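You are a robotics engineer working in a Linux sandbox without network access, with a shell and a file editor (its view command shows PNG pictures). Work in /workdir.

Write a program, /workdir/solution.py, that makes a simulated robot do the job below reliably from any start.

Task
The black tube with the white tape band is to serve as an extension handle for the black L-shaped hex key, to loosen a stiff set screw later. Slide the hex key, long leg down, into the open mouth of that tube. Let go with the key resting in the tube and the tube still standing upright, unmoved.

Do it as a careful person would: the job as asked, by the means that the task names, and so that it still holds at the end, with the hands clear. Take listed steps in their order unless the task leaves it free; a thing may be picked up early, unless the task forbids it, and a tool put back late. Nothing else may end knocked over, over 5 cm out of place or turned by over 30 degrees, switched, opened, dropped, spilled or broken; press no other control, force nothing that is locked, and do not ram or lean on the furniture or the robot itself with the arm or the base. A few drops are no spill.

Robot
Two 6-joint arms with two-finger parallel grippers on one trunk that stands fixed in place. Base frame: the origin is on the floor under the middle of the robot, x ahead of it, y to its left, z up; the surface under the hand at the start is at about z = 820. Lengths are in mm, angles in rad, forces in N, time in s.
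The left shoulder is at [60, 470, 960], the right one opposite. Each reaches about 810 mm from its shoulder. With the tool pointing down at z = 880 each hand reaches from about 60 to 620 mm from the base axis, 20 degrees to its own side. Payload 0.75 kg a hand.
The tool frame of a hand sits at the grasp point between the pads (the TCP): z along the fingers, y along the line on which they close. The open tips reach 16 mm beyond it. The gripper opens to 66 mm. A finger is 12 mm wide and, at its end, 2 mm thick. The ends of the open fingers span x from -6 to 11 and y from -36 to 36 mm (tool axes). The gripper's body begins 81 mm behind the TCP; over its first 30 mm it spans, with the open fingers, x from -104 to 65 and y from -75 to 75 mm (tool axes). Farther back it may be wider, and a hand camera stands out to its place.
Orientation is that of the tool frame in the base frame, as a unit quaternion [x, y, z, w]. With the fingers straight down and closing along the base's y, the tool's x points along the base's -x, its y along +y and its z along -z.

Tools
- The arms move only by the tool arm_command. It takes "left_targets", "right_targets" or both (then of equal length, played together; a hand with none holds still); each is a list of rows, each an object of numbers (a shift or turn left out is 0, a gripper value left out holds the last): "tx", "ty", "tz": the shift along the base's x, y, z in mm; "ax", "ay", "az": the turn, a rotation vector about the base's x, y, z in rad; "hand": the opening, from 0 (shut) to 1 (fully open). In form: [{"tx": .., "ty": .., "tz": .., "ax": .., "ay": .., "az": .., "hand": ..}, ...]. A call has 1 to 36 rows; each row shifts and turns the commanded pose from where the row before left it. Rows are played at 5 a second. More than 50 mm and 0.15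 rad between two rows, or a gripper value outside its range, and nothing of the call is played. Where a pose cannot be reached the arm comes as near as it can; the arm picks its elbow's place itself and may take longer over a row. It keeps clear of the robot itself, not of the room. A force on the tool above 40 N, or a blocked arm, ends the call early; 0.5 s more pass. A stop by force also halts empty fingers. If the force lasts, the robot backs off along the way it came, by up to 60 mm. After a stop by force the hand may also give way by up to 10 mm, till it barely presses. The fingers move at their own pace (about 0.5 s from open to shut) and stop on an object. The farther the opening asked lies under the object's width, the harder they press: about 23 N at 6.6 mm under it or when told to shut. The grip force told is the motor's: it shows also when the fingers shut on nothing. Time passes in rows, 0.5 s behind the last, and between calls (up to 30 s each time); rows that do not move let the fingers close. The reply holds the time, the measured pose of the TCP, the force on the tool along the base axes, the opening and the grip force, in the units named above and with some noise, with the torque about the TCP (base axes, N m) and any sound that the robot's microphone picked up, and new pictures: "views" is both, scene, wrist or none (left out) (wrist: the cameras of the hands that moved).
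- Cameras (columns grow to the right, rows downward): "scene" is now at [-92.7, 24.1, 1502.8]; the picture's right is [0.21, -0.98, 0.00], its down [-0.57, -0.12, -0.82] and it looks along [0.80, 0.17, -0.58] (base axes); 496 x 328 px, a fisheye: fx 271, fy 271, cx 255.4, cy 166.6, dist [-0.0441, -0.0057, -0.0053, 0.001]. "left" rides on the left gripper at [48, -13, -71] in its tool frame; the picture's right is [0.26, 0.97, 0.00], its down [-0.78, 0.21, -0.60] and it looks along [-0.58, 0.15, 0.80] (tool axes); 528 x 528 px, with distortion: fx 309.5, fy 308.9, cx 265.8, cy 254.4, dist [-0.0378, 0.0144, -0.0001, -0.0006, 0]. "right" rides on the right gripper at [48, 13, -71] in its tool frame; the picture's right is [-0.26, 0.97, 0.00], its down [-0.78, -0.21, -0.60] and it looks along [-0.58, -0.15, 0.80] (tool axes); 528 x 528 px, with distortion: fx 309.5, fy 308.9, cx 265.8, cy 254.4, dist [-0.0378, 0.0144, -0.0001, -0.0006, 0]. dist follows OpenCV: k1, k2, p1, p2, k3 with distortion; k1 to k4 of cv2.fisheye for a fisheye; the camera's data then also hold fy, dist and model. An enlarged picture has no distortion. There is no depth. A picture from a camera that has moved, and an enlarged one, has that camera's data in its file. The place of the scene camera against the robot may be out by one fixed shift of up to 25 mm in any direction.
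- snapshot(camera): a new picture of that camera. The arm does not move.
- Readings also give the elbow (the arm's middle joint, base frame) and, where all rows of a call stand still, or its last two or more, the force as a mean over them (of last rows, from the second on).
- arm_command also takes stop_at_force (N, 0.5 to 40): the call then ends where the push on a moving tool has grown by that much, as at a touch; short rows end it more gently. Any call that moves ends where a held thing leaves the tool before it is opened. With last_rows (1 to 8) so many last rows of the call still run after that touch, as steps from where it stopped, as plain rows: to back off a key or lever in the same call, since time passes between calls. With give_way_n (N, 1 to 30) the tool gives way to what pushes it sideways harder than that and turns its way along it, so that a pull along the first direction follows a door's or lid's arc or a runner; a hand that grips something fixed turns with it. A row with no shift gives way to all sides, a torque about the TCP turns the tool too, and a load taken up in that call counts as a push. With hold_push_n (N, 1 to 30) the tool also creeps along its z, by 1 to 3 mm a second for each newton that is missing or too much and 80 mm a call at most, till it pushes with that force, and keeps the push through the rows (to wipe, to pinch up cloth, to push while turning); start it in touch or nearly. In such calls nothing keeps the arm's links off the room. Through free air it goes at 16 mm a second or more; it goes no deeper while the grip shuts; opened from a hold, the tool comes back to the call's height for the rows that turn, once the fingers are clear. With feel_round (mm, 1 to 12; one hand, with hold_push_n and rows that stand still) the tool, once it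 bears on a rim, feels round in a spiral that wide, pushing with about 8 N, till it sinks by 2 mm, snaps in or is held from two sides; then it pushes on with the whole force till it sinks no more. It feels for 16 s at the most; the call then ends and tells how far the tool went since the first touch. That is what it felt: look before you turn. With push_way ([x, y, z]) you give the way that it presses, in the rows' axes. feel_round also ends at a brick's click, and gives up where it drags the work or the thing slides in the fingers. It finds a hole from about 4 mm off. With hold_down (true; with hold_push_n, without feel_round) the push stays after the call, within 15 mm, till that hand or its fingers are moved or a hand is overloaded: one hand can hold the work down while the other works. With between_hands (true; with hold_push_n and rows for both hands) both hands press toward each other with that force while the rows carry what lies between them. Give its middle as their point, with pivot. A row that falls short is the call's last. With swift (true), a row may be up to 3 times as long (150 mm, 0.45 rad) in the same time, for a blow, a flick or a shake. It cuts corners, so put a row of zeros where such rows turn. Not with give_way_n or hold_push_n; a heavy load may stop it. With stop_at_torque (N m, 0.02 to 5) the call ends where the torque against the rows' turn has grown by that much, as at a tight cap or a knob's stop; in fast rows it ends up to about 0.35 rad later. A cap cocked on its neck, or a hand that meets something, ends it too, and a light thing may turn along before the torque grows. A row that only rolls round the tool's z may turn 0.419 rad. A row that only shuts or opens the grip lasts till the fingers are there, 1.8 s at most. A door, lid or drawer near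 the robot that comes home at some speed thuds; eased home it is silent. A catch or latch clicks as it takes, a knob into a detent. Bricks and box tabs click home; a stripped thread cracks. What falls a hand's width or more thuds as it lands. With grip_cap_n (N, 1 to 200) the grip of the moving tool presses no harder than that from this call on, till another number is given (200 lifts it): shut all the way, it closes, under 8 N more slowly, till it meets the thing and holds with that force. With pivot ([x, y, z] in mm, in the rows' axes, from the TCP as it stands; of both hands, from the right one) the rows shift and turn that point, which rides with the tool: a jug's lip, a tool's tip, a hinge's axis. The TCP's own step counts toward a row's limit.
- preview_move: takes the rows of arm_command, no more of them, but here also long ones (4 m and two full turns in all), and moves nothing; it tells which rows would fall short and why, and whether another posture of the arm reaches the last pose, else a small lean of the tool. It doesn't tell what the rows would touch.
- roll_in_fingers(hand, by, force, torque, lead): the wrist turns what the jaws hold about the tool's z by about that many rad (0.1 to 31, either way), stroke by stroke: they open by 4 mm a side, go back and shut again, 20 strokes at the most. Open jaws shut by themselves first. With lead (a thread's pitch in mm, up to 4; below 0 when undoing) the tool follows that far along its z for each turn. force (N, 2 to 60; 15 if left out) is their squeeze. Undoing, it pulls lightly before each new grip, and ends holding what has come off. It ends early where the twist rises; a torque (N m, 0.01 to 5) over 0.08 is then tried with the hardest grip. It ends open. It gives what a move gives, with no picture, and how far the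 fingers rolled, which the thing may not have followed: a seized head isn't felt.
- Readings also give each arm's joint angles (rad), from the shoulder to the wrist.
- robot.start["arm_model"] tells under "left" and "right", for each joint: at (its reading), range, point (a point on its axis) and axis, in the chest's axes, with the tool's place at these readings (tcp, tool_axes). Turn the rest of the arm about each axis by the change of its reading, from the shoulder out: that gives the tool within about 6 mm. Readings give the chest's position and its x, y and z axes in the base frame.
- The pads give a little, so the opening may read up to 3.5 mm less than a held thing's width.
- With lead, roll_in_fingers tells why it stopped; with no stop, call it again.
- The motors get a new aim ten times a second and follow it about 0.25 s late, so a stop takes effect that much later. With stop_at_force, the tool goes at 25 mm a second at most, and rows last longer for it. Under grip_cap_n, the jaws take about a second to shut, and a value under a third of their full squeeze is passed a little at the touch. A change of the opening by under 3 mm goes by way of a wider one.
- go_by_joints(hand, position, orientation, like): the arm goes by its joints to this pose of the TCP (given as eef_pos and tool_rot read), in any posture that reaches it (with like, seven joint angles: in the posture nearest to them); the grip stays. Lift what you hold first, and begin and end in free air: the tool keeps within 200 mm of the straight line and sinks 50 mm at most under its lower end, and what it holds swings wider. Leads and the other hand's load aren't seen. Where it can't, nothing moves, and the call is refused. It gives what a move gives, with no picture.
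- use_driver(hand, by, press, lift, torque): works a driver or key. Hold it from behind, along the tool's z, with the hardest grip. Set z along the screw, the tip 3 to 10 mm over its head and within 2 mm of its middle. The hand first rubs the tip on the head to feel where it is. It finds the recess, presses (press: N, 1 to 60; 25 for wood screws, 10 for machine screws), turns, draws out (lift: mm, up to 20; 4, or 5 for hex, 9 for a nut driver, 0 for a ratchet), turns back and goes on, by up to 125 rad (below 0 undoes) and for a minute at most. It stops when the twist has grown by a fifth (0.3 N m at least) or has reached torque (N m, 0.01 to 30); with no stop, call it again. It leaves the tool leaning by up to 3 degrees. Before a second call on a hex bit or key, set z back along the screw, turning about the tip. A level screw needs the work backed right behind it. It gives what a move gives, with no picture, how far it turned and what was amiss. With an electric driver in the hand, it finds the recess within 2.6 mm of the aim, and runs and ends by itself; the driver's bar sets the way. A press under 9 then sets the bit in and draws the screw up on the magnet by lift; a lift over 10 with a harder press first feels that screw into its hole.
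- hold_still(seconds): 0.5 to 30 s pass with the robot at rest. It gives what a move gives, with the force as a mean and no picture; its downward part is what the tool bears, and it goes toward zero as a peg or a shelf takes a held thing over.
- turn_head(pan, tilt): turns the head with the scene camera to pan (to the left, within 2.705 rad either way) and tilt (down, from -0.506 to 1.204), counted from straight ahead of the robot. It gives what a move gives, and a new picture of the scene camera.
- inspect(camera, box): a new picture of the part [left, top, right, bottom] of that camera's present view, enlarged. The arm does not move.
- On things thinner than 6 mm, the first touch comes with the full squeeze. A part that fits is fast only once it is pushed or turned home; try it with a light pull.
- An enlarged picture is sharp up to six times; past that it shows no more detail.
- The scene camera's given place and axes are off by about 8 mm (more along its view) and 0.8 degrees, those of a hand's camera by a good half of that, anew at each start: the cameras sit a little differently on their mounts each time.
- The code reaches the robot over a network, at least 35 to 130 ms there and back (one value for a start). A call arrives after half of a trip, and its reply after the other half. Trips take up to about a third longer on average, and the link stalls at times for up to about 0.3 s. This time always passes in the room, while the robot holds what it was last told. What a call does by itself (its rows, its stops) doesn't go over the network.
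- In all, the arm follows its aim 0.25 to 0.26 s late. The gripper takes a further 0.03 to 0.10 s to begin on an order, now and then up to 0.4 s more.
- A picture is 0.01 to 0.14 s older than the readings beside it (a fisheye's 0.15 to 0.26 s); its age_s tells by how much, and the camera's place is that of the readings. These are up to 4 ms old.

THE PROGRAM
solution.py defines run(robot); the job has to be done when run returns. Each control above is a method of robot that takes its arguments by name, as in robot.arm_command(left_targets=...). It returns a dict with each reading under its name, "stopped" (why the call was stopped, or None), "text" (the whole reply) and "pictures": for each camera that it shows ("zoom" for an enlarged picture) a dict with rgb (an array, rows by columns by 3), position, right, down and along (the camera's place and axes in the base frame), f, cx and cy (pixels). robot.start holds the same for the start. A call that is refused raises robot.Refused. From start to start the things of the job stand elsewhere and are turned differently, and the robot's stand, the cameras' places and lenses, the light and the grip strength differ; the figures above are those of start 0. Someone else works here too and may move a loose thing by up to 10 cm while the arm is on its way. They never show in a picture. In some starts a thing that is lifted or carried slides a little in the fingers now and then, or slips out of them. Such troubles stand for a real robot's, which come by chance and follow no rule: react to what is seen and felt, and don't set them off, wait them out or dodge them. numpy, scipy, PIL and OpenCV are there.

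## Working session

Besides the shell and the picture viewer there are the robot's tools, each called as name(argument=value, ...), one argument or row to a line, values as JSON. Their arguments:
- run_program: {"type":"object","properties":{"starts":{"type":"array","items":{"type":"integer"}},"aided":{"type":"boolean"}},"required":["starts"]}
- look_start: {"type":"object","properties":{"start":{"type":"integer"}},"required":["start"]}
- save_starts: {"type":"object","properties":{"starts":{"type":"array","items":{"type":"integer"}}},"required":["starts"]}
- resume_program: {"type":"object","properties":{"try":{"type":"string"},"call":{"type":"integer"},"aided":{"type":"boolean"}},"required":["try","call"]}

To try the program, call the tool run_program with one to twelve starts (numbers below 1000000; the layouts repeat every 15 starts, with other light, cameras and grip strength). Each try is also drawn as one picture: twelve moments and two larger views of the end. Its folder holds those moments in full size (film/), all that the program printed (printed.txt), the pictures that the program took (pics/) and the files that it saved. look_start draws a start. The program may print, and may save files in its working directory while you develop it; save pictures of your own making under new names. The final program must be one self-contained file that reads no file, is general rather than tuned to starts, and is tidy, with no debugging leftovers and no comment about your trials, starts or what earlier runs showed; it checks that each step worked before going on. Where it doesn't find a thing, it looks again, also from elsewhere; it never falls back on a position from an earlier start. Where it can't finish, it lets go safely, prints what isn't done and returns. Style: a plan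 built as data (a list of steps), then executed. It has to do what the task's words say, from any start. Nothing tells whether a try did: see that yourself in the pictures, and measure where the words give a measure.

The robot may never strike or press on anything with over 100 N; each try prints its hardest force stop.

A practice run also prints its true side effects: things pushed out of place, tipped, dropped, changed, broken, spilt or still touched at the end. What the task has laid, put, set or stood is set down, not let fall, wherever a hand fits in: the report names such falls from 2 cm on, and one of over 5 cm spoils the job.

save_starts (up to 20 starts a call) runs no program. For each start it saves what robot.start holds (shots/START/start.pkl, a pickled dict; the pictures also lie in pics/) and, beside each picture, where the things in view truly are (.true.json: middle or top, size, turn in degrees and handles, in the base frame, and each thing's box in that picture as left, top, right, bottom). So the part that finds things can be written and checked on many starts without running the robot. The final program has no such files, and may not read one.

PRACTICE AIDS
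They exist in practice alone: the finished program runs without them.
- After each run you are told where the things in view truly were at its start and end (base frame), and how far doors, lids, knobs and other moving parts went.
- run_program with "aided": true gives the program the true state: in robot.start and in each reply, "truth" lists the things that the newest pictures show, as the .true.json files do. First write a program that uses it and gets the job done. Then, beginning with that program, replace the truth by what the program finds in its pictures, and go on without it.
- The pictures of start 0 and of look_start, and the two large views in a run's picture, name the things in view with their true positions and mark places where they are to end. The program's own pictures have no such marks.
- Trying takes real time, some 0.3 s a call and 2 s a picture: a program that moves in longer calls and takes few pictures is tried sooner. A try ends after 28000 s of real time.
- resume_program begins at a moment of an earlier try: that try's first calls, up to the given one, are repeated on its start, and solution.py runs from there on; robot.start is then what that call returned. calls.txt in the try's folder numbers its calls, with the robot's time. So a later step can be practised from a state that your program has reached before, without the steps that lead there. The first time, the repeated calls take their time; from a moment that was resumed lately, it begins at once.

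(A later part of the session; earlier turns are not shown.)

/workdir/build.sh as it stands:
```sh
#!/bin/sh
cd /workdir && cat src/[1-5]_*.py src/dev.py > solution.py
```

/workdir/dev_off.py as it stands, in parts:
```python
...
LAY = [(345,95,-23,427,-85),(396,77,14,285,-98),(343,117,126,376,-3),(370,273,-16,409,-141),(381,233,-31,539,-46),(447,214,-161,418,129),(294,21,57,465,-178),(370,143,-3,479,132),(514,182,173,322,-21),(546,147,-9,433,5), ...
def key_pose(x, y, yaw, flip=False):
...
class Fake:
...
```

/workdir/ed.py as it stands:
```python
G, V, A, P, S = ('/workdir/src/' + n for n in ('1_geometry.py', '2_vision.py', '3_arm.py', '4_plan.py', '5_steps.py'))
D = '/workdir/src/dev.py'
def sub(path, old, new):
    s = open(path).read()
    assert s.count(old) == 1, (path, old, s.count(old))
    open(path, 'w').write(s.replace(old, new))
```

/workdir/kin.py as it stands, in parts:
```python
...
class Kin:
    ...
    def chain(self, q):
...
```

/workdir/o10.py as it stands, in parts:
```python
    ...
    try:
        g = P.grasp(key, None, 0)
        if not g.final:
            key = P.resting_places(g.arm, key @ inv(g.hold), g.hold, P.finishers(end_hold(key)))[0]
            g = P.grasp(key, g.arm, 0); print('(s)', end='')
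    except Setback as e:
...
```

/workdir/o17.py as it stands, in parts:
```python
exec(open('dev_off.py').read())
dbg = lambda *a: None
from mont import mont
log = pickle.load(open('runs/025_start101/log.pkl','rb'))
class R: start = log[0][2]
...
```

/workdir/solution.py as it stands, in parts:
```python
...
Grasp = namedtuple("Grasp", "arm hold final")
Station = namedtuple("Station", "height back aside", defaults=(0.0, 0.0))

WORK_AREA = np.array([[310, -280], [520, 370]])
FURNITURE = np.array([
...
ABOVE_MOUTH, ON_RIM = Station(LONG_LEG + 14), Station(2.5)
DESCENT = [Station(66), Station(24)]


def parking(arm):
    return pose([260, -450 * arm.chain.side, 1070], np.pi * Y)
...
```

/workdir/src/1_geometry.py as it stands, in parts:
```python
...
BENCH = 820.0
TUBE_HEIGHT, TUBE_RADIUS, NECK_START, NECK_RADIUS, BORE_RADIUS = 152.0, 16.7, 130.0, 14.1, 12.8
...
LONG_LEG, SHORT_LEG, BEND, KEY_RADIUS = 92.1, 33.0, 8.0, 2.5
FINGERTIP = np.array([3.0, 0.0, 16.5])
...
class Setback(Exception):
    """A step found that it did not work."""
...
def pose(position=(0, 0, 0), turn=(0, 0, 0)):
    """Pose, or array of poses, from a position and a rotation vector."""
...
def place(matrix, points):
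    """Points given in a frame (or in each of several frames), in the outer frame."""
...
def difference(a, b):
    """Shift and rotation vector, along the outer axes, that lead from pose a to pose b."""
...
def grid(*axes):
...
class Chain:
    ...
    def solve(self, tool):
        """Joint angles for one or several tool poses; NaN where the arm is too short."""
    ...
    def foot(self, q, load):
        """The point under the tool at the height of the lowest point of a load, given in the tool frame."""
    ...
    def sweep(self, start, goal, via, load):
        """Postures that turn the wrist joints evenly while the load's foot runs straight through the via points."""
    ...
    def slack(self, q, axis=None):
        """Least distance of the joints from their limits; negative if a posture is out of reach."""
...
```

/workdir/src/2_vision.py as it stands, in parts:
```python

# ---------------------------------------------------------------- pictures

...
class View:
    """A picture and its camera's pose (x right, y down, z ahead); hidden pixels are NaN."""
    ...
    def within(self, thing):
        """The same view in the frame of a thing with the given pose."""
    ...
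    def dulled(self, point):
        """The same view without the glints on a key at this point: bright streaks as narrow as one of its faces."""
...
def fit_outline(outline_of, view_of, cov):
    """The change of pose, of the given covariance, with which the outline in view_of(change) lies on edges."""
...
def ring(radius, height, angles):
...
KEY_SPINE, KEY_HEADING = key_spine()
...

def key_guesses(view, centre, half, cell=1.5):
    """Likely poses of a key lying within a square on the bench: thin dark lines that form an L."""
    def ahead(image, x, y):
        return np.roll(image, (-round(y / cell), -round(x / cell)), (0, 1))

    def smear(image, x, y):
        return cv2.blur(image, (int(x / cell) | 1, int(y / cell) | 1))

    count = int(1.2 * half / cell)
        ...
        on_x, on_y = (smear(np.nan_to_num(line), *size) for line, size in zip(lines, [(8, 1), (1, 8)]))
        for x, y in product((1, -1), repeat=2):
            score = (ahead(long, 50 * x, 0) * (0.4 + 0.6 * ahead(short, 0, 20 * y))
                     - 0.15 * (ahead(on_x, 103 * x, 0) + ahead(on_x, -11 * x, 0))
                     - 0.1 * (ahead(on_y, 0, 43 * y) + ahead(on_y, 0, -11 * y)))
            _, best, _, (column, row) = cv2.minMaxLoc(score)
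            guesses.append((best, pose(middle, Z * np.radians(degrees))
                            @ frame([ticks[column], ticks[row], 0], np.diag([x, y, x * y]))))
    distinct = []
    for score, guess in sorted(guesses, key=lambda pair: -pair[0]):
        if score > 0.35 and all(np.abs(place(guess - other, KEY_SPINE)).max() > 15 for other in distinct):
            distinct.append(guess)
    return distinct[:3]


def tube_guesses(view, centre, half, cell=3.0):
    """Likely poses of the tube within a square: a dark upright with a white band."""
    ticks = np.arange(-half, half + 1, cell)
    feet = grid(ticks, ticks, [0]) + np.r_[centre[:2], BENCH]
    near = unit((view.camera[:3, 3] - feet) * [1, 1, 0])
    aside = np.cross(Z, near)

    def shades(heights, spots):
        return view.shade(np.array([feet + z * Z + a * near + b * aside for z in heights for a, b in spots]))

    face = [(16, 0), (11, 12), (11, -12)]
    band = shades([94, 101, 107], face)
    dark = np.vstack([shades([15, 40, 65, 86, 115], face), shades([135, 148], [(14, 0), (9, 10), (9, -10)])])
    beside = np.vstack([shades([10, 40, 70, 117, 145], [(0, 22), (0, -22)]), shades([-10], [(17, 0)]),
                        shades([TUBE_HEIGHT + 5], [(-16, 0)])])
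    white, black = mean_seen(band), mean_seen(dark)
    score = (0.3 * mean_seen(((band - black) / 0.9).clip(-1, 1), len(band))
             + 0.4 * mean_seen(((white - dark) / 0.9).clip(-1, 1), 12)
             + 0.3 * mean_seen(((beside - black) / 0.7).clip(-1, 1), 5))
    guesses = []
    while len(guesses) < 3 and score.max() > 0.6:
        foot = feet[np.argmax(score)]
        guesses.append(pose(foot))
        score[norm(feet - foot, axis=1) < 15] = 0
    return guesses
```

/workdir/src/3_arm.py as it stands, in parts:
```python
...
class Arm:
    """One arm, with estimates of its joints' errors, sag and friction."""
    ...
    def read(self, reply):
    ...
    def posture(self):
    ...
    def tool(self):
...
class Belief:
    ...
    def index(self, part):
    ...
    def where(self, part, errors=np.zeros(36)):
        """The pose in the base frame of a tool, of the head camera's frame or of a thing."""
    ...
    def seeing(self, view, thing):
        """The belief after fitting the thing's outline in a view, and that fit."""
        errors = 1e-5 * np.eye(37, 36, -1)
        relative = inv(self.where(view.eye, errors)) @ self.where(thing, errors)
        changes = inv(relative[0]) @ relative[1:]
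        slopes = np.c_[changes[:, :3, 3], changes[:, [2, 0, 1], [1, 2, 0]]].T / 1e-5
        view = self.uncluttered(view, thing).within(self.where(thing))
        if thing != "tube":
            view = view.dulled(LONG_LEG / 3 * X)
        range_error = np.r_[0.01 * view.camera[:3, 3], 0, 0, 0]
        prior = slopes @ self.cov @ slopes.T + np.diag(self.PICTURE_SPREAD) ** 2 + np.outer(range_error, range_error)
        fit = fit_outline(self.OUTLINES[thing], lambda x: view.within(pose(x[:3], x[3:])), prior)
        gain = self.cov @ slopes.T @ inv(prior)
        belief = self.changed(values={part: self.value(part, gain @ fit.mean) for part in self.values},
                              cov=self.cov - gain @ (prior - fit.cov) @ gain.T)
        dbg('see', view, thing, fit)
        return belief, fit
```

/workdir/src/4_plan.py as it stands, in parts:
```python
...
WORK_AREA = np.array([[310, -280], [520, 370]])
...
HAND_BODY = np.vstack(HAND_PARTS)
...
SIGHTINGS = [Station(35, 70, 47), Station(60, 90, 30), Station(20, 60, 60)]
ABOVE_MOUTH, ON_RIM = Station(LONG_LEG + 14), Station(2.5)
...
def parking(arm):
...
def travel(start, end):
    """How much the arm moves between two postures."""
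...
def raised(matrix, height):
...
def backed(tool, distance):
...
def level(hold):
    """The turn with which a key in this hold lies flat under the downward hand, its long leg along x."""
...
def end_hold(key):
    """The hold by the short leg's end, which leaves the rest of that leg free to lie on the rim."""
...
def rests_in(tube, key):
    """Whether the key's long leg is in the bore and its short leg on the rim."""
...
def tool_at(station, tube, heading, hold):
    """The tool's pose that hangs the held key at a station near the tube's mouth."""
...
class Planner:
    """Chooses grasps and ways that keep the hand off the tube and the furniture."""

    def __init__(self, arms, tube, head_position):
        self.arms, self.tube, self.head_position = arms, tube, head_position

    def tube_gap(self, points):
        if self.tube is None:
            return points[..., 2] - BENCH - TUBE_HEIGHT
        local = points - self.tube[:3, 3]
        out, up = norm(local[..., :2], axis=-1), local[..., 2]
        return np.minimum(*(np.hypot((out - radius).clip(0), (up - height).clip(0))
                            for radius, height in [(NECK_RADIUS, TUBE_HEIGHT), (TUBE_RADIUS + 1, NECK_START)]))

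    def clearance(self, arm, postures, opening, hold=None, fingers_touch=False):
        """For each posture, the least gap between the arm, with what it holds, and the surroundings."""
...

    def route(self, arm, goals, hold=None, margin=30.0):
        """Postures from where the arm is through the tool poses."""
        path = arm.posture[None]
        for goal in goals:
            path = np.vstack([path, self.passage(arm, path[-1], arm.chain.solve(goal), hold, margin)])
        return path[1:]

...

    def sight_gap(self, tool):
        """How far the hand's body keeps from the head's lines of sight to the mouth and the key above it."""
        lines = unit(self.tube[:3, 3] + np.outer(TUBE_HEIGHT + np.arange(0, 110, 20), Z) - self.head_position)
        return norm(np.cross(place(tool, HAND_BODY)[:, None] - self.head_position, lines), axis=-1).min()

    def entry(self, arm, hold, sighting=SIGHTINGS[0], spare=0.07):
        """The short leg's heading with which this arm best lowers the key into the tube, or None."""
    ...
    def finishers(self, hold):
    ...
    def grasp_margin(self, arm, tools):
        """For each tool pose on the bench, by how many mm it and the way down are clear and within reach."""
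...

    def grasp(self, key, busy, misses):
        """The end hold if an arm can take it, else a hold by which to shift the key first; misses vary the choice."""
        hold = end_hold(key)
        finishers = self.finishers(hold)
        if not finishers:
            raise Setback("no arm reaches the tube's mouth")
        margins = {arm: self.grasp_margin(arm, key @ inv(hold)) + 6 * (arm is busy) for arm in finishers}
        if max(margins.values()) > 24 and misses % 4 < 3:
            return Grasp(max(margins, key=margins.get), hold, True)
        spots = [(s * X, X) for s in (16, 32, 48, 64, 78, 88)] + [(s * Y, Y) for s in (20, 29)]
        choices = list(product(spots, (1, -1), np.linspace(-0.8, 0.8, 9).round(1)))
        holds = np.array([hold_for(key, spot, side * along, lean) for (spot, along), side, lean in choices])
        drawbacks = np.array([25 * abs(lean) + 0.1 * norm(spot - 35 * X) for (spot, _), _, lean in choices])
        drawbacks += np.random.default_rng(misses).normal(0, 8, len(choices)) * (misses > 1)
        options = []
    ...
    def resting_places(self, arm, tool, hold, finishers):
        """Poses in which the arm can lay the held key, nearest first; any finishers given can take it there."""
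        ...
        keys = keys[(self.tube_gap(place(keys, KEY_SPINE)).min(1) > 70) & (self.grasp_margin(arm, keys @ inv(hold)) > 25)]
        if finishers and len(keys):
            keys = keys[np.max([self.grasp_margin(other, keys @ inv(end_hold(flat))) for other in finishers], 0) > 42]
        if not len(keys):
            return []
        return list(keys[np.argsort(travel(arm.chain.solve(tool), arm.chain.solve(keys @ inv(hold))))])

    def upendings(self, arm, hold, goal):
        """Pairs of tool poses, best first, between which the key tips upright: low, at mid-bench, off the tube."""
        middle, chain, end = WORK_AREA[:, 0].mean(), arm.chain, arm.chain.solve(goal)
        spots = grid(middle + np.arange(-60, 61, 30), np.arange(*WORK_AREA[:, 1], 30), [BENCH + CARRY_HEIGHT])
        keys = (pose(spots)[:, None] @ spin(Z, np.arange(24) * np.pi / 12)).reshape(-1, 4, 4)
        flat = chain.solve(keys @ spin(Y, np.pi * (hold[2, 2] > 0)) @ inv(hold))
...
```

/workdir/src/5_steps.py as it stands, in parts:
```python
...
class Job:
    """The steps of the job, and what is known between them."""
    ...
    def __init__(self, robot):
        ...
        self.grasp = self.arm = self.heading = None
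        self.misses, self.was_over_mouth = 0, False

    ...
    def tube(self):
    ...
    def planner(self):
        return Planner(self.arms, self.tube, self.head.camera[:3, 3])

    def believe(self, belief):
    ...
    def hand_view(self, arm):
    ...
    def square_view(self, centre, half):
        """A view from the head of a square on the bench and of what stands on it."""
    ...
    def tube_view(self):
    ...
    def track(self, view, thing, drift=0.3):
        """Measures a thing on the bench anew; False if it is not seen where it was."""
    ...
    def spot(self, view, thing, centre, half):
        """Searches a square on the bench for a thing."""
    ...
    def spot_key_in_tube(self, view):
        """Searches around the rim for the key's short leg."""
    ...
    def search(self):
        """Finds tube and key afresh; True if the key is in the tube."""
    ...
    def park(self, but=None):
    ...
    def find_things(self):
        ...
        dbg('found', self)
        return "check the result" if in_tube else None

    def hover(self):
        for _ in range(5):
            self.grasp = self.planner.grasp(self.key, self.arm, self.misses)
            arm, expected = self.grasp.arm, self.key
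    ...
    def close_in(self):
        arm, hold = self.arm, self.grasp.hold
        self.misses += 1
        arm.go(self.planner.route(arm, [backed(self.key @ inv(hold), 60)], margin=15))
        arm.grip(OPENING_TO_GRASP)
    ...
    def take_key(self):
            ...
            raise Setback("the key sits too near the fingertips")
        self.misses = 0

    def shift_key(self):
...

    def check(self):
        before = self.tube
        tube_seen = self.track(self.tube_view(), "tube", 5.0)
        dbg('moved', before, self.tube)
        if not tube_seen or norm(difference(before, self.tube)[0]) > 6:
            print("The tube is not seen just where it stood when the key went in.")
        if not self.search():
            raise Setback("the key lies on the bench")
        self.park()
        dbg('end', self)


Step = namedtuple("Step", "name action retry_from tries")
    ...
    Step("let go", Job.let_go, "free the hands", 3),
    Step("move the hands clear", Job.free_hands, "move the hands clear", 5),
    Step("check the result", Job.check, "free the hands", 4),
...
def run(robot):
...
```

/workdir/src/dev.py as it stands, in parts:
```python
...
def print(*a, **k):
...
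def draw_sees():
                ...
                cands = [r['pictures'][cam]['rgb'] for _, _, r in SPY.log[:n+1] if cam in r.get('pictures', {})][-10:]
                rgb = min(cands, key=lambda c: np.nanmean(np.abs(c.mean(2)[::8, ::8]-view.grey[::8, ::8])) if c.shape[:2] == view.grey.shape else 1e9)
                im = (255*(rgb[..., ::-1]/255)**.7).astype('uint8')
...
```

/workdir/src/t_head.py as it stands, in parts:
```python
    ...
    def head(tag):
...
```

```bash
cd /workdir && cat > o18.py <<'EOF'
exec(open('dev_off.py').read())
import inspect as I
log = pickle.load(open('runs/025_start101/log.pkl','rb'))
src = open('src/2_vision.py').read(); src = src[src.index('def key_guesses'):src.index('def tube_guesses')].replace("    distinct = []", "    print(sorted([round(g[0], 2) for g in guesses])[-3:], np.exp(bright)); cv2.imwrite('tmp/m.png', np.nan_to_num(np.exp(flat)-10).astype('uint8')); distinct = []")
exec(src)
for i in (71, 79, 75):
    p = dict(log[i][2]['pictures']['zoom']); rgb = p['rgb'].copy()
    blue = cv2.dilate((rgb[..., 2].astype(int)-rgb[..., 0] > 30).astype('uint8'), np.ones((3, 3))) > 0
    blue &= rgb[..., 2] > 75
    rgb[blue] = (185, 183, 192); p['rgb'] = rgb
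    key_guesses(View('head', p), np.array([500, 100]), 150)
EOF
python o18.py
```

```text
[0.47, 0.5, 0.53] 222.15105
[0.8, 0.82, 0.87] 219.11224
[0.62, 0.65, 0.71] 221.43736
```

```bash
cd /workdir && export OMP_NUM_THREADS=1 OPENBLAS_NUM_THREADS=1; cat o6.py; cat > o19.py <<'EOF'
# replays logged runs; prints the shares of the fits that are kept
exec(open('dev_off.py').read())
if sys.argv[1] == 'old':
    View.dulled = lambda self, p: self
    _i = View.__init__
    def init(self, eye, picture):
        _i(self, eye, picture); self.grey = cv2.GaussianBlur(picture["rgb"].astype(np.float32).mean(2), (0, 0), 0.7)
    View.__init__ = init
B = {}
def dbg(what, *a):
    if what == 'see':
        k = (RB.i, a[0].eye, a[1]); f = a[2]
        if k not in B or f.score > B[k].score: B[k] = f
    if what == 'touch': T.append(round(a[1], 1))
class Replay:
    class Refused(Exception): pass
    def __init__(s, log): s.log, s.start, s.i = log, log[0][2], 0
    def __getattr__(s, name):
        def call(**kw):
            s.i += 1
            if name != 'arm_command':
                while s.i < len(s.log) and s.log[s.i][0] == 'arm_command': s.i += 1
            elif s.i < len(s.log) and s.log[s.i][0] != name: s.i -= 1
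            if s.i >= min(len(s.log), 130) or s.log[s.i][0] != name: raise KeyboardInterrupt(f'{s.i} {name}')
            return s.log[s.i][2]
        return call
_print = print
for n in sys.argv[2:]:
    B.clear(); T = []; RB = Replay(pickle.load(open(f'runs/{n}/log.pkl', 'rb'))); print = lambda *a: None
    try: run(RB)
    except KeyboardInterrupt as e: pass
    S = {}
    for (i, eye, thing), f in B.items():
        if f.seen > 20: S.setdefault(eye[0]+thing, []).append(f.hits/f.seen)
    _print(n, RB.i, T, ' '.join('%s %.2f/%.2f' % (k, np.mean(v), np.min(v)) for k, v in sorted(S.items())))
EOF
L="024_start12 024_start20 024_start10 024_start5 024_start7"; python o19.py old $L > tmp/a.txt & python o19.py new $L > tmp/b.txt; wait; cat tmp/a.txt tmp/b.txt
```

```text
exec(open('dev_off.py').read())
import os
np.set_printoptions(precision=1, suppress=True, linewidth=200)
dbg = lambda *a: None
ims = []; means = []; t0 = time.time()
for n in sorted(map(int, os.listdir('shots'))):
  for h in ('left', 'right'):
    rb = Fake(n); ch = Chain(rb.start, h); q = np.array(rb.start[h+'_joint angles'])[Chain.JOINTS]; w = rb.start[h+'_width']; pic = rb.start['pictures'][h]
    view = View(h, pic).within(ch.tool(q))
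    fit, cam = fit_mount(view, w)
    ok = convincing(fit, 50, .75); d = np.r_[difference(np.eye(4), inv(view.camera) @ cam)]*[1,1,1,1e3,1e3,1e3]
    if ok: means.append(np.r_[d, fit.hits/fit.seen*100])
    if not ok or fit.hits < .9*fit.seen or n == 23:
        print(n, h[0], d, fit.hits, fit.seen, '' if ok else 'FAIL')
        ims.append(draw(view.at(cam), lambda s: finger_outline(s, w), pic['rgb'])[100:360])
means = np.array(means); print(len(means), means.mean(0), means.std(0), means.min(0), means.max(0), sep='\n'); print((time.time()-t0)/160)
if ims:
    ims = ims[:15]
    while len(ims) % 3: ims.append(ims[0]*0)
    cv2.imwrite('tmp/m.png', np.vstack([np.hstack(ims[i:i+3]) for i in range(0, len(ims), 3)]))
024_start12 67 [np.float64(-0.2)] hhold 0.97/0.88 hkey 0.98/0.97 htube 0.93/0.89 lhold 0.84/0.70 lkey 0.90/0.23 ltube 0.94/0.86
024_start20 26 [np.float64(-0.3)] hkey 1.00/1.00 htube 0.97/0.95 lkey 0.97/0.93 ltube 0.86/0.86
024_start10 77 [np.float64(-1.0), np.float64(-1.1)] hhold 1.00/1.00 hkey 1.00/0.99 htube 0.97/0.95 lhold 0.90/0.76 lkey 1.00/0.99 ltube 0.80/0.66
024_start5 52 [np.float64(1.3)] hhold 1.00/1.00 hkey 0.97/0.89 htube 0.97/0.96 lhold 1.00/1.00 lkey 0.84/0.00 ltube 0.41/0.03
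024_start7 98 [np.float64(0.9), np.float64(0.2), np.float64(0.3)] hhold 1.00/1.00 hkey 1.00/1.00 htube 0.91/0.80 lhold 1.00/1.00 lkey 0.94/0.00
024_start12 67 [np.float64(-0.2)] hhold 0.98/0.91 hkey 1.00/1.00 htube 0.94/0.90 lhold 0.77/0.65 lkey 0.90/0.24 ltube 0.93/0.86
024_start20 80 [np.float64(1.8), np.float64(-0.1)] hhold 0.99/0.93 hkey 0.88/0.40 htube 0.97/0.95 lhold 0.97/0.79 lkey 0.99/0.94 ltube 0.66/0.00
024_start10 77 [np.float64(-1.0), np.float64(-1.1)] hhold 1.00/1.00 hkey 1.00/1.00 htube 0.97/0.95 lhold 0.81/0.56 lkey 1.00/0.99 ltube 0.80/0.64
024_start5 52 [np.float64(1.4)] hhold 1.00/1.00 hkey 1.00/0.98 htube 0.97/0.96 lhold 1.00/1.00 lkey 0.83/0.00 ltube 0.41/0.03
024_start7 98 [np.float64(0.9), np.float64(0.2), np.float64(0.3)] hhold 1.00/1.00 hkey 1.00/1.00 htube 0.93/0.80 lhold 1.00/1.00 lkey 0.94/0.00
```

```bash
cd /workdir && python - <<'EOF'
from ed import *
sub(A, '''        if thing != "tube":
            view = view.dulled(LONG_LEG / 3 * X)
''', '')
sub(A, '''        fit = fit_outline(self.OUTLINES[thing], lambda x: view.within(pose(x[:3], x[3:])), prior)
''', '''        fits = [fit_outline(self.OUTLINES[thing], lambda x: seen.within(pose(x[:3], x[3:])), prior)
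                for seen in ([view] if thing == "tube" else [view, view.dulled(LONG_LEG / 3 * X)])]
        fit = max(fits, key=lambda fit: fit.score)
''')
s = open(P).read()
i, j = s.index('    def route('), s.index('    def sight_gap(')
s = s[:i] + '''    def route(self, arm, goals, hold=None, margin=30.0, detour=170.0):
        """Postures from where the arm is through the tool poses."""
        path = arm.posture[None]
        for goal in goals:
            path = np.vstack([path, self.passage(arm, path[-1], arm.chain.solve(goal), hold, margin, detour)])
        return path[1:]

    def first_route(self, arm, choices, hold):
        """The route through the first of several lists of tool poses that has one, without a detour if possible."""
        choices = list(islice(choices, 30))
        for detour, count in [(0, 30), (60, 8), (170, 4)]:
            for goals in choices[:count]:
                with suppress(Setback):
                    return self.route(arm, goals, hold, detour=detour)
        return None

    def passage(self, arm, start, end, hold, margin, detour):
        """A short clear way between two postures; a held key stays over the bench, and low if it can."""
        if arm.chain.slack(end) < 0:
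            raise Setback("a pose is out of reach")
        load = np.zeros((1, 3)) if hold is None else np.vstack([HAND_BODY, FINGERTIP, place(hold, KEY_SPINE)])
        ends = arm.chain.foot(np.array([start, end]), load)
        gaps = self.clearance(arm, [start, end], arm.opening, hold)
        rng = np.random.default_rng(0)
        for rise, spread in grid([0.1, 1] if hold is not None and detour else [1], np.arange(0, detour + 1, 1.5)):
            via = ends[0] + np.sort(rng.uniform(-0.2, 1.2, (2, 1)), 0).clip(0, 1) * (ends[1] - ends[0])
            via += spread * (rng.normal(0, 0.5, (2, 3)) + 0.7 * Z) * [1, 1, rise]
            if hold is not None:
                bounds = np.vstack([WORK_AREA + [[30, 0], [-30, 0]], ends[:, :2]])
                via[:, :2] = via[:, :2].clip(bounds.min(0), bounds.max(0))
            path = arm.chain.sweep(start, end, via, load)
            travelled = norm(arm.chain.foot(path, load)[:, None] - ends, axis=-1)
            needed = np.minimum(margin, (gaps - 3 + 0.2 * travelled).min(1))
            if (arm.chain.slack(path) > min(arm.chain.slack(start), 0) - 0.02
                    and np.abs(np.diff(path, axis=0)).max() < 0.35
                    and (self.clearance(arm, path, arm.opening, hold) > needed).all()):
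                return path
        raise Setback("no clear way was found")

''' + s[j:]
open(P, 'w').write(s)
EOF
cat > o20.py <<'EOF'
exec(open('dev_off.py').read())
dbg = lambda *a: None
from multiprocessing import Pool
rb = Fake(0); arms = [Arm(rb, 'left'), Arm(rb, 'right')]
H = np.array([-93, 24, 1503.])
def one(seed):
    rng = np.random.default_rng(seed)
    for a in arms: a.q = a.chain.solve(parking(a)); a.opening = 18
    while True:
        x, y, yaw, tx, ty = LAY[rng.integers(15)]
        P = Planner(arms, pose([tx, ty, BENCH]), H)
        if sys.argv[1] == 'moved':
            d = ring(rng.uniform(0, 100), 0, rng.uniform(0, 7)); key = key_pose(x+d[0], y+d[1], yaw+rng.normal(0, 15))
        else: key = key_pose(rng.uniform(290, 520), rng.uniform(-280, 380), rng.uniform(0, 360), rng.integers(2))
        pts = place(key, KEY_SPINE); gap = P.tube_gap(pts).min()
        if gap > 25 and 270 < pts[:, 0].mean() < 545: break
    t = time.time(); paths = []; tag = ''; arm = None; mid0 = pts.mean(0)[:2].round(); stage = 'grasp'
    try:
        for _ in range(4):
            g = P.grasp(key, arm, 0); arm = g.arm; hold = g.hold; tag += arm.hand[0] if g.final else arm.hand[0].upper()
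            for a in arms: a.q = a.chain.solve(parking(a))
            stage = 'hover'
            tools = backed(key @ inv(hold), np.array([60, 85, 110, 140, 170]))
            arm.q = P.route(arm, tools[arm.chain.slack(arm.chain.solve(tools), 1) > 0.02][-1:])[-1]
            stage = 'close'; P.route(arm, tools[:1], margin=15)
            arm.q = arm.chain.solve(raised(backed(key @ inv(hold), 10), 25)); arm.opening = 4.4
            if g.final: break
            stage = 'shift'
            places = P.resting_places(arm, arm.tool, hold, P.finishers(end_hold(level(hold)))) + P.resting_places(arm, arm.tool, hold, [])
            r = P.first_route(arm, ([raised(k, 35) @ inv(hold)] for k in places), hold)
            if r is None: raise Setback('no route')
            paths.append(arm.chain.tool(r) @ hold); key = raised(paths[-1][-1], -35); stage = 'grasp'
        else: raise Setback('endless shifts')
        stage = 'upend'
        look = tool_at(SIGHTINGS[0], P.tube, P.entry(arm, hold), hold)
        r = P.first_route(arm, P.upendings(arm, hold, look), hold)
        if r is None: tag += ' direct'; r = P.route(arm, [look], hold)
        paths.append(arm.chain.tool(r) @ hold); arm.q = r[-1]; n = len(r); stage = 'hang'
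        gap = P.tube_gap(place(paths[-1][-1], KEY_SPINE)).min()
        e = P.entry(arm, hold); r = P.route(arm, [tool_at(SIGHTINGS[0], P.tube, e, hold)], hold)
        tilt = np.degrees(np.arccos((-(arm.chain.tool(r) @ hold)[:, 2, 0]).clip(-1, 1))).max()
        arm.q = arm.chain.solve(backed(tool_at(ON_RIM, P.tube, e, hold), 60)); arm.opening = 28; stage = 'park'
        P.route(arm, [parking(arm)], margin=40)
    except Setback as e: return 'FAIL', tag, stage, str(e), mid0, (tx, ty), seed
    pts = place(np.concatenate(paths), KEY_SPINE); mx = pts[..., 0].mean(1)
    return 'ok', tag, mid0, (tx, ty), dict(low=round(pts[..., 2].min(1).max()-BENCH), out=round(max(min(mid0[0], 330)-mx.min(), mx.max()-max(mid0[0], 490))), n=n, gap=round(gap), tilt=round(tilt), dt=round(time.time()-t, 1)), seed
with Pool(2) as p: out = p.map(one, range(int(sys.argv[2])))
print(Counter(o[1] for o in out))
for o in out:
    if o[0] == 'FAIL': print(*o)
ok = [o for o in out if o[0] == 'ok']
for k in ok[0][4]: print(k, np.percentile([o[4][k] for o in ok], [0, 10, 50, 90, 97, 100]))
for o in [o for o in ok if o[4]['low'] > 100 or o[4]['out'] > 35 or o[4]['tilt'] > 25][:15]: print(*o)
EOF
export OMP_NUM_THREADS=1 OPENBLAS_NUM_THREADS=1; time python o20.py moved 120; python o20.py any 120
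```

```text
Counter({'l': 76, 'Ll': 39, 'r': 3, 'Lr': 1, 'Rl': 1})
low [ 38.    38.    38.    42.4   77.17 261.  ]
out [-41.   -30.   -16.    -5.    25.43  38.  ]
n [24.   27.   38.   46.1  57.43 68.  ]
gap [112. 117. 157. 241. 247. 267.]
tilt [0. 0. 1. 3. 3. 4.]
dt [ 0.4   0.6   0.9   3.21  8.54 17.  ]
ok r [295.   5.] (465, -178) {'low': 69, 'out': 38, 'n': 58, 'gap': 159, 'tilt': 1, 'dt': 3.7} 9
ok l [515. 103.] (397, 33) {'low': 147, 'out': -5, 'n': 46, 'gap': 149, 'tilt': 1, 'dt': 9.0} 20
ok Lr [513.  -4.] (420, -191) {'low': 261, 'out': -1, 'n': 61, 'gap': 147, 'tilt': 3, 'dt': 17.0} 89
Counter({'l': 44, 'r': 26, 'Ll': 25, 'Rr': 21, 'Rl': 2, 'Lr': 1, '': 1})
FAIL r hover no clear way was found [ 525. -180.] (479, 132) 1
FAIL Rr park no clear way was found [ 482. -205.] (433, 5) 41
FAIL Rr park no clear way was found [ 463. -200.] (506, -20) 59
FAIL  grasp the key cannot be taken where it lies [ 502. -129.] (436, -158) 82
FAIL Rr park no clear way was found [ 455. -174.] (433, 5) 87
FAIL Rr park no clear way was found [438. -76.] (506, -20) 100
FAIL r park no clear way was found [ 504. -226.] (539, -46) 105
low [ 38.    38.    38.    84.   180.96 284.  ]
out [-62.   -46.6  -12.     1.    28.64  31.  ]
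n [18.  23.2 38.  55.  61.  61. ]
gap [ 87. 116. 155. 220. 270. 334.]
tilt [0.   0.   1.   3.   4.64 7.  ]
dt [ 0.4   0.5   2.1  14.14 18.26 18.9 ]
ok Rl [ 365. -242.] (420, -191) {'low': 284, 'out': -23, 'n': 38, 'gap': 163, 'tilt': 1, 'dt': 9.0} 0
ok Rr [ 331. -247.] (420, -191) {'low': 261, 'out': 1, 'n': 42, 'gap': 147, 'tilt': 3, 'dt': 18.7} 26
ok r [ 372. -219.] (285, -98) {'low': 107, 'out': -48, 'n': 31, 'gap': 158, 'tilt': 1, 'dt': 10.7} 30
ok r [361. -24.] (436, -158) {'low': 172, 'out': -9, 'n': 54, 'gap': 151, 'tilt': 2, 'dt': 18.0} 44
ok r [ 310. -254.] (376, -3) {'low': 106, 'out': 7, 'n': 48, 'gap': 169, 'tilt': 5, 'dt': 16.6} 60
ok Rr [ 373. -114.] (420, -191) {'low': 261, 'out': -2, 'n': 54, 'gap': 147, 'tilt': 3, 'dt': 13.9} 73
ok r [ 343. -177.] (322, -21) {'low': 186, 'out': -14, 'n': 45, 'gap': 155, 'tilt': 4, 'dt': 18.8} 103
real	2m3.254s
user	3m36.337s
sys	0m8.770s
```

```bash
cd /workdir && python - <<'EOF'
from ed import *
sub(P, '''    def grasp(self, key, busy, misses):
        """The end hold if an arm can take it, else a hold by which to shift the key first; misses vary the choice."""''',
'''    def grasp(self, key, busy, attempt):
        """The end hold if an arm can take it, else a hold by which to shift the key first; later attempts vary it."""''')
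sub(P, "> 24 and misses % 4 < 3:", "> 24 and attempt % 4:")
sub(P, "np.random.default_rng(misses).normal(0, 8, len(choices)) * (misses > 1)", "np.random.default_rng(attempt).normal(0, 8, len(choices)) * (attempt > 2)")
sub(S, "self.arm, self.misses)", "self.arm, self.attempt)")
sub(S, "self.misses, self.was_over_mouth = 0, False", "self.attempt, self.was_over_mouth = 0, False")
sub(S, "        self.misses += 1\n", "")
sub(S, "        self.misses = 0\n", "        self.attempt = 0\n")
sub(S, "    def hover(self):\n", "    def hover(self):\n        self.attempt += 1\n")
sub(P, '''    def __init__(self, arms, tube, head_position):
        self.arms, self.tube, self.head_position = arms, tube, head_position
''', '''    def __init__(self, arms, tube, head_position, key_on_rim=False):
        self.arms, self.tube, self.head_position = arms, tube, head_position
        top = (SHORT_LEG + 5, TUBE_HEIGHT + 8) if key_on_rim else (NECK_RADIUS, TUBE_HEIGHT)
        self.cylinders = [top, (TUBE_RADIUS + 1, NECK_START)]
''')
sub(P, '''        return np.minimum(*(np.hypot((out - radius).clip(0), (up - height).clip(0))
                            for radius, height in [(NECK_RADIUS, TUBE_HEIGHT), (TUBE_RADIUS + 1, NECK_START)]))
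''', '''        return np.minimum(*(np.hypot((out - radius).clip(0), (up - height).clip(0)) for radius, height in self.cylinders))
''')
sub(S, '''        return Planner(self.arms, self.tube, self.head.camera[:3, 3])
''', '''        key_on_rim = self.was_over_mouth and self.hold is None and (self.key is None or rests_in(self.tube, self.key))
        return Planner(self.arms, self.tube, self.head.camera[:3, 3], key_on_rim)
''')
s = open(P).read()
i, j = s.index("        if finishers and len(keys):"), s.index("    def upendings(")
s = s[:i] + '''        if not len(keys):
            return []
        costs = travel(arm.chain.solve(tool), arm.chain.solve(keys @ inv(hold)))
        if finishers:
            costs += np.min([np.where(self.grasp_margin(other, keys @ inv(end_hold(flat))) > 42, 4 * (other is not arm), np.inf)
                             for other in finishers], 0)
        return [keys[best] for best in np.argsort(costs) if np.isfinite(costs[best])]

''' + s[j:]
open(P, 'w').write(s)

sub(S, '''    def check(self):
        before = self.tube
        tube_seen = self.track(self.tube_view(), "tube", 5.0)
        dbg('moved', before, self.tube)
        if not tube_seen or norm(difference(before, self.tube)[0]) > 6:
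            print("The tube is not seen just where it stood when the key went in.")
        if not self.search():
            raise Setback("the key lies on the bench")
        self.park()
        dbg('end', self)
''', '''    def see_key_rest(self):
        if not (self.spot_key_in_tube(self.hand_view(self.arm)) or self.spot_key_in_tube(self.tube_view())):
            raise Setback("the key is not seen in the tube")

    def check(self):
        before, view = self.tube, self.tube_view()
        if not self.track(view, "tube", 5.0):
            raise Setback("the tube is not where it stood")
        dbg('moved', before, self.tube)
        if norm(difference(before, self.tube)[0]) > 6:
            print("The tube is not seen just where it stood when the key went in.")
        centre = self.tube[:3, 3]
        if not self.spot_key_in_tube(view) and self.spot(self.square_view(centre, 200), "key", centre, 200):
            raise Setback("the key lies on the bench")
        dbg('end', self)
''')
sub(S, '''        return "check the result" if in_tube else None''', '''        return "move the hands clear" if in_tube else None''')
sub(S, '''    Step("move the hands clear", Job.free_hands,''', '''    Step("see that the key stays", Job.see_key_rest, "free the hands", 4),
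    Step("move the hands clear", Job.free_hands,''')
sub(D, "np.abs(c.mean(2)[::8, ::8]", "np.abs(c.max(2)[::8, ::8]")
EOF
sed -i 's/P.grasp(key, None, 0)/P.grasp(key, None, 1)/; s/P.grasp(key, g.arm, 0)/P.grasp(key, g.arm, 1)/; s/P.grasp(key, arm, 0)/P.grasp(key, arm, 1)/; s/P.route(arm, \[parking(arm)\], margin=40)/Planner(arms, P.tube, H, True).route(arm, [parking(arm)])/' o14.py o10.py o20.py
export OMP_NUM_THREADS=1 OPENBLAS_NUM_THREADS=1; time python o20.py moved 120; python o20.py any 120; sed -n '/def resting_places/,/def upendings/p' src/4_plan.py
```

```text
Counter({'l': 76, 'Ll': 40, 'r': 3, 'Rl': 1})
low [ 38.   38.   38.   40.1  69.  147. ]
out [-41.   -30.   -16.    -5.    25.43  38.  ]
n [24.   27.   38.   46.   56.43 68.  ]
gap [112. 117. 157. 241. 247. 267.]
tilt [0. 0. 1. 3. 3. 4.]
dt [ 0.4   0.6   1.    3.41  6.29 12.6 ]
ok r [295.   5.] (465, -178) {'low': 69, 'out': 38, 'n': 58, 'gap': 159, 'tilt': 1, 'dt': 4.0} 9
ok l [515. 103.] (397, 33) {'low': 147, 'out': -5, 'n': 46, 'gap': 149, 'tilt': 1, 'dt': 11.2} 20
Counter({'l': 44, 'r': 26, 'Ll': 25, 'Rr': 22, 'Rl': 1, 'Lr': 1, '': 1})
FAIL r hover no clear way was found [ 525. -180.] (479, 132) 1
FAIL Rr park no clear way was found [ 482. -205.] (433, 5) 41
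FAIL  grasp the key cannot be taken where it lies [ 502. -129.] (436, -158) 82
FAIL Rr park no clear way was found [ 455. -174.] (433, 5) 87
FAIL r park no clear way was found [ 504. -226.] (539, -46) 105
low [ 38.    38.    38.    79.   180.12 284.  ]
out [-62.   -46.2  -14.     1.    28.58  31.  ]
n [18.  23.4 38.  55.  61.  61. ]
gap [ 87. 116. 154. 220. 270. 334.]
tilt [0.   0.   1.   3.   4.58 7.  ]
dt [ 0.4   0.5   2.   13.24 15.86 17.9 ]
ok Rl [ 365. -242.] (420, -191) {'low': 284, 'out': -23, 'n': 38, 'gap': 163, 'tilt': 1, 'dt': 8.4} 0
ok Rr [ 331. -247.] (420, -191) {'low': 261, 'out': 1, 'n': 42, 'gap': 147, 'tilt': 3, 'dt': 17.4} 26
ok r [ 372. -219.] (285, -98) {'low': 107, 'out': -48, 'n': 31, 'gap': 158, 'tilt': 1, 'dt': 10.1} 30
ok r [361. -24.] (436, -158) {'low': 172, 'out': -9, 'n': 54, 'gap': 151, 'tilt': 2, 'dt': 17.9} 44
ok r [ 310. -254.] (376, -3) {'low': 106, 'out': 7, 'n': 48, 'gap': 169, 'tilt': 5, 'dt': 15.9} 60
ok Rr [ 373. -114.] (420, -191) {'low': 261, 'out': -2, 'n': 54, 'gap': 147, 'tilt': 3, 'dt': 15.1} 73
ok r [ 343. -177.] (322, -21) {'low': 186, 'out': -14, 'n': 45, 'gap': 155, 'tilt': 4, 'dt': 15.8} 103
    def resting_places(self, arm, tool, hold, finishers):
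        """Poses in which the arm can lay the held key, nearest first; any finishers given can take it there."""
        spots = grid(*(np.arange(low + 40, high - 39, 40) for low, high in WORK_AREA.T), [BENCH + KEY_RADIUS])
        flat = level(hold) @ pose([-40, -10, 0])
        keys = (pose(spots)[:, None] @ spin(Z, np.arange(16) * np.pi / 8) @ flat).reshape(-1, 4, 4)
        keys = keys[(self.tube_gap(place(keys, KEY_SPINE)).min(1) > 70) & (self.grasp_margin(arm, keys @ inv(hold)) > 25)]
        if not len(keys):
            return []
        costs = travel(arm.chain.solve(tool), arm.chain.solve(keys @ inv(hold)))
        if finishers:
            costs += np.min([np.where(self.grasp_margin(other, keys @ inv(end_hold(flat))) > 42, 4 * (other is not arm), np.inf)
                             for other in finishers], 0)
        return [keys[best] for best in np.argsort(costs) if np.isfinite(costs[best])]

    def upendings(self, arm, hold, goal):
real	1m55.773s
user	3m30.644s
sys	0m9.187s
```

```bash
cd /workdir && sed 's/with Pool(2) as p.*/Planner.route.__defaults__ = (None, 15.0, 170.0); out = [one(s) for s in (1, 41, 87, 105, 0, 26)]; print(*out, sep="\\n"); sys.exit()/' o20.py > tmp/o21.py && python tmp/o21.py any
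```

```text
('ok', 'r', array([ 525., -180.]), (479, 132), {'low': 38, 'out': -11, 'n': 34, 'gap': 179, 'tilt': 1, 'dt': 1.9}, 1)
('ok', 'Rr', array([ 482., -205.]), (433, 5), {'low': 39, 'out': -8, 'n': 45, 'gap': 112, 'tilt': 4, 'dt': 3.4}, 41)
('ok', 'Rr', array([ 455., -174.]), (433, 5), {'low': 39, 'out': -8, 'n': 51, 'gap': 112, 'tilt': 4, 'dt': 3.2}, 87)
('FAIL', 'r', 'park', 'no clear way was found', array([ 504., -226.]), (539, -46), 105)
('ok', 'Rl', array([ 365., -242.]), (420, -191), {'low': 38, 'out': 55, 'n': 32, 'gap': 223, 'tilt': 2, 'dt': 1.9}, 0)
('ok', 'Rr', array([ 331., -247.]), (420, -191), {'low': 166, 'out': 2, 'n': 42, 'gap': 147, 'tilt': 2, 'dt': 14.4}, 26)
```

```bash
cd /workdir && python - <<'EOF'
from ed import *
s = open(P).read()
i, j = s.index('    def route('), s.index('    def sight_gap(')
s = s[:i] + '''    def route(self, arm, goals, hold=None, margin=30.0, detours=ANY_WAY):
        """Postures from where the arm is through the tool poses."""
        path = arm.posture[None]
        for goal in goals:
            path = np.vstack([path, self.passage(arm, path[-1], arm.chain.solve(goal), hold, margin, detours)])
        return path[1:]

    def first_route(self, arm, choices, hold):
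        """The route through the first of several lists of tool poses that has one, without a detour if possible."""
        choices = list(islice(choices, 30))
        for detours, count in [(STRAIGHT, 30), (NEARLY_STRAIGHT, 8), (ANY_WAY, 3)]:
            for goals in choices[:count]:
                with suppress(Setback):
                    return self.route(arm, goals, hold, detours=detours)
        return None

    def passage(self, arm, start, end, hold, margin, detours):
        """A short clear way between two postures; a held key stays over the bench, and low if it can."""
        if arm.chain.slack(end) < 0:
            raise Setback("a pose is out of reach")
        load = np.zeros((1, 3)) if hold is None else np.vstack([HAND_BODY, FINGERTIP, place(hold, KEY_SPINE)])
        ends = arm.chain.foot(np.array([start, end]), load)
        gaps = self.clearance(arm, [start, end], arm.opening, hold)
        bounds = np.vstack([WORK_AREA + [[30, 0], [-30, 0]], ends[:, :2]])
        rng = np.random.default_rng(0)
        for detour in detours:
            for spread in np.arange(0, detour.width + 1, 1.5):
                via = ends[0] + np.sort(rng.uniform(-0.2, 1.2, (2, 1)), 0).clip(0, 1) * (ends[1] - ends[0])
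                via += spread * (rng.normal(0, 0.5, (2, 3)) + 0.7 * Z) * [1, 1, 1 if hold is None else detour.rise]
                if hold is not None:
                    via[:, :2] = via[:, :2].clip(bounds.min(0), bounds.max(0))
                path = arm.chain.sweep(start, end, via, load)
                travelled = norm(arm.chain.foot(path, load)[:, None] - ends, axis=-1)
                needed = np.minimum(detour.share * margin, (gaps - 3 + 0.2 * travelled).min(1))
                if (arm.chain.slack(path) > min(arm.chain.slack(start), 0) - 0.02
                        and np.abs(np.diff(path, axis=0)).max() < 0.35
                        and (self.clearance(arm, path, arm.opening, hold) > needed).all()):
                    return path
        raise Setback("no clear way was found")

''' + s[j:]
open(P, 'w').write(s)
sub(P, '''defaults=(0.0, 0.0))
''', '''defaults=(0.0, 0.0))
Detour = namedtuple("Detour", "width rise share")  # how far aside, how much of that upward, what share of the margin
''')
sub(P, '''DESCENT = [Station(66), Station(24)]
''', '''DESCENT = [Station(66), Station(24)]
STRAIGHT, NEARLY_STRAIGHT = [Detour(0, 0, 1)], [Detour(60, 0.3, 1)]
ANY_WAY = [Detour(170, 0.1, 1), Detour(170, 1, 1), Detour(170, 1, 0.6)]
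''')
EOF
./build.sh; echo "TEST = dict(drops=3, share=(0.1, 0.85))" >> solution.py
```

```text
(no output)
```

run_program(
  starts=[103,104,111,113],
  aided=true,
)

```text
start 103: the program ran to its end; ended at 217 s after 156 calls; force stops 0; side effects: none; picture: runs/026_start103/film.png
truly, at the start (base frame, mm): hex key middle [478.0, 53.0, 822.0], turned 95.0 degrees; short tube top [397.0, 33.0, 831.0], turned -169.0 degrees; white-taped tube middle [397.0, 33.0, 896.0], turned -169.0 degrees
truly, at the end (base frame, mm): hex key middle [416.0, 36.0, 931.0], turned -174.0 degrees; short tube top [397.0, 33.0, 831.0], turned -169.0 degrees; red cap middle [361.0, 629.0, 830.0], turned -90.0 degrees; red cap middle [361.0, 675.0, 830.0], turned -90.0 degrees; gauge plunger middle [600.0, -500.0, 1096.0], slid to -0.0 (shut 0.0, open 45.0); red cap middle [408.0, 655.0, 830.0], turned -90.0 degrees; cap tray middle [385.0, 675.0, 829.0], turned -90.0 degrees; red cap middle [361.0, 721.0, 830.0], turned -90.0 degrees; red cap middle [408.0, 701.0, 830.0], turned -90.0 degrees; check scale middle [385.0, -730.0, 829.0], turned -90.0 degrees; red cap middle [611.0, -642.0, 987.0], turned -90.0 degrees; check scale tare button middle [299.0, -785.0, 839.0], slid to -0.0 (shut 0.0, open 2.0); capped black tube middle [611.0, -642.0, 908.0], turned -90.0 degrees; red cap middle [611.0, -704.0, 987.0], turned -20.0 degrees
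truly, parts that move: gauge plunger slides from 0 (shut) to 45 (open) mm: -0 at the start, -0 to -0 on the way, -0 at the end; reset button slides from 0 (shut) to 4 (open) mm: -0 at the start, -0 to -0 on the way, -0 at the end; cycle button slides from 0 (shut) to 4 (open) mm: -0 at the start, -0 to -0 on the way, -0 at the end; check scale tare button slides from 0 (shut) to 2 (open) mm: -0 at the start, -0 to -0 on the way, -0 at the end; emergency stop button slides from 0 (shut) to 8 (open) mm: 0 at the start, 0 to 0 on the way, 0 at the end; fill button slides from 0 (shut) to 4 (open) mm: -0 at the start, -0 to -0 on the way, -0 at the end; dose dial turns from 0 (shut) to 90 (open) degrees: 0 at the start, 0 to 0 on the way, 0 at the end

start 104: the program ran to its end; ended at 227 s after 164 calls; force stops 0; side effects: none; picture: runs/026_start104/film.png
truly, at the start (base frame, mm): hex key middle [283.0, 220.0, 822.0], turned -51.0 degrees; short tube top [312.0, 61.0, 831.0], turned -128.0 degrees; white-taped tube middle [312.0, 61.0, 896.0], turned -128.0 degrees; red cap middle [311.0, 679.0, 830.0], turned -90.0 degrees; red cap middle [358.0, 705.0, 830.0], turned -90.0 degrees; reset button middle [526.0, 682.0, 883.0], slid to -0.0 (shut 0.0, open 4.0)
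truly, at the end (base frame, mm): hex key middle [292.0, 68.0, 931.0], turned -21.0 degrees; short tube top [312.0, 61.0, 831.0], turned -128.0 degrees; gauge plunger middle [550.0, -450.0, 1096.0], slid to -0.0 (shut 0.0, open 45.0); red cap middle [311.0, 679.0, 830.0], turned -90.0 degrees; red cap middle [561.0, -592.0, 987.0], turned -90.0 degrees; check scale middle [335.0, -680.0, 829.0], turned -90.0 degrees; red cap middle [358.0, 705.0, 830.0], turned -90.0 degrees; red cap middle [311.0, 725.0, 830.0], turned -90.0 degrees; cap tray middle [335.0, 725.0, 829.0], turned -90.0 degrees; check scale tare button middle [249.0, -735.0, 839.0], slid to -0.0 (shut 0.0, open 2.0); red cap middle [561.0, -654.0, 987.0], turned -20.0 degrees; capped black tube middle [561.0, -592.0, 908.0], turned -90.0 degrees; red cap middle [358.0, 751.0, 830.0], turned -90.0 degrees; red cap middle [311.0, 771.0, 830.0], turned -90.0 degrees; capped black tube middle [561.0, -654.0, 908.0], turned -20.0 degrees; red cap middle [561.0, -716.0, 987.0], turned 50.0 degrees
truly, parts that move: reset button slides from 0 (shut) to 4 (open) mm: -0 at the start, -0 to -0 on the way, -0 at the end; cycle button slides from 0 (shut) to 4 (open) mm: -0 at the start, -0 to -0 on the way, -0 at the end; gauge plunger slides from 0 (shut) to 45 (open) mm: -0 at the start, -0 to -0 on the way, -0 at the end; check scale tare button slides from 0 (shut) to 2 (open) mm: -0 at the start, -0 to -0 on the way, -0 at the end

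start 111: the program ran to its end; ended at 199 s after 143 calls; force stops 0; side effects: none; picture: runs/026_start111/film.png
truly, at the start (base frame, mm): hex key middle [294.0, 21.0, 822.0], turned 57.0 degrees; short tube top [465.0, -178.0, 831.0], turned 142.0 degrees; white-taped tube middle [465.0, -178.0, 896.0], turned 142.0 degrees; gauge plunger middle [550.0, -500.0, 1096.0], slid to -0.0 (shut 0.0, open 45.0)
truly, at the end (base frame, mm): hex key middle [484.0, -172.0, 931.0], turned -162.0 degrees; short tube top [465.0, -178.0, 831.0], turned 142.0 degrees; gauge plunger middle [550.0, -500.0, 1096.0], slid to -0.0 (shut 0.0, open 45.0); red cap middle [311.0, 629.0, 830.0], turned -90.0 degrees; red cap middle [358.0, 655.0, 830.0], turned -90.0 degrees; red cap middle [311.0, 675.0, 830.0], turned -90.0 degrees; cap tray middle [335.0, 675.0, 829.0], turned -90.0 degrees; red cap middle [358.0, 701.0, 830.0], turned -90.0 degrees; red cap middle [311.0, 721.0, 830.0], turned -90.0 degrees; red cap middle [561.0, -642.0, 987.0], turned -90.0 degrees; check scale middle [335.0, -730.0, 829.0], turned -90.0 degrees; white-taped tube middle [465.0, -178.0, 896.0], turned 142.0 degrees; capped black tube middle [561.0, -642.0, 908.0], turned -90.0 degrees; red cap middle [561.0, -704.0, 987.0], turned -20.0 degrees; rubber stamp middle [440.0, 772.0, 859.0], turned -90.0 degrees; emergency stop button middle [607.0, 640.0, 905.0], slid to 0.0 (shut 0.0, open 8.0)
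truly, parts that move: gauge plunger slides from 0 (shut) to 45 (open) mm: -0 at the start, -0 to -0 on the way, -0 at the end; emergency stop button slides from 0 (shut) to 8 (open) mm: 0 at the start, 0 to 0 on the way, 0 at the end

start 113: the program ran to its end; ended at 164 s after 134 calls; force stops 0; side effects: none; picture: runs/026_start113/film.png
truly, at the start (base frame, mm): hex key middle [514.0, 182.0, 822.0], turned 173.0 degrees; short tube top [322.0, -21.0, 831.0], turned 92.0 degrees; white-taped tube middle [322.0, -21.0, 896.0], turned 92.0 degrees
truly, at the end (base frame, mm): hex key middle [341.0, -30.0, 931.0], turned 150.0 degrees; short tube top [322.0, -21.0, 831.0], turned 92.0 degrees; gauge plunger middle [550.0, -500.0, 1096.0], slid to -0.0 (shut 0.0, open 45.0); red cap middle [311.0, 629.0, 830.0], turned -90.0 degrees; red cap middle [358.0, 655.0, 830.0], turned -90.0 degrees; red cap middle [311.0, 675.0, 830.0], turned -90.0 degrees; cap tray middle [335.0, 675.0, 829.0], turned -90.0 degrees; red cap middle [358.0, 701.0, 830.0], turned -90.0 degrees; red cap middle [311.0, 721.0, 830.0], turned -90.0 degrees; red cap middle [561.0, -642.0, 987.0], turned -90.0 degrees; check scale middle [335.0, -730.0, 829.0], turned -90.0 degrees; capped black tube middle [561.0, -642.0, 908.0], turned -90.0 degrees; red cap middle [561.0, -704.0, 987.0], turned -20.0 degrees; rubber stamp middle [440.0, 772.0, 859.0], turned -90.0 degrees; emergency stop button middle [607.0, 640.0, 905.0], slid to 0.0 (shut 0.0, open 8.0); capped black tube middle [561.0, -704.0, 908.0], turned -20.0 degrees
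truly, parts that move: emergency stop button slides from 0 (shut) to 8 (open) mm: 0 at the start, 0 to 0 on the way, 0 at the end; gauge plunger slides from 0 (shut) to 45 (open) mm: -0 at the start, -0 to -0 on the way, -0 at the end; reset button slides from 0 (shut) to 4 (open) mm: -0 at the start, -0 to -0 on the way, -0 at the end
```

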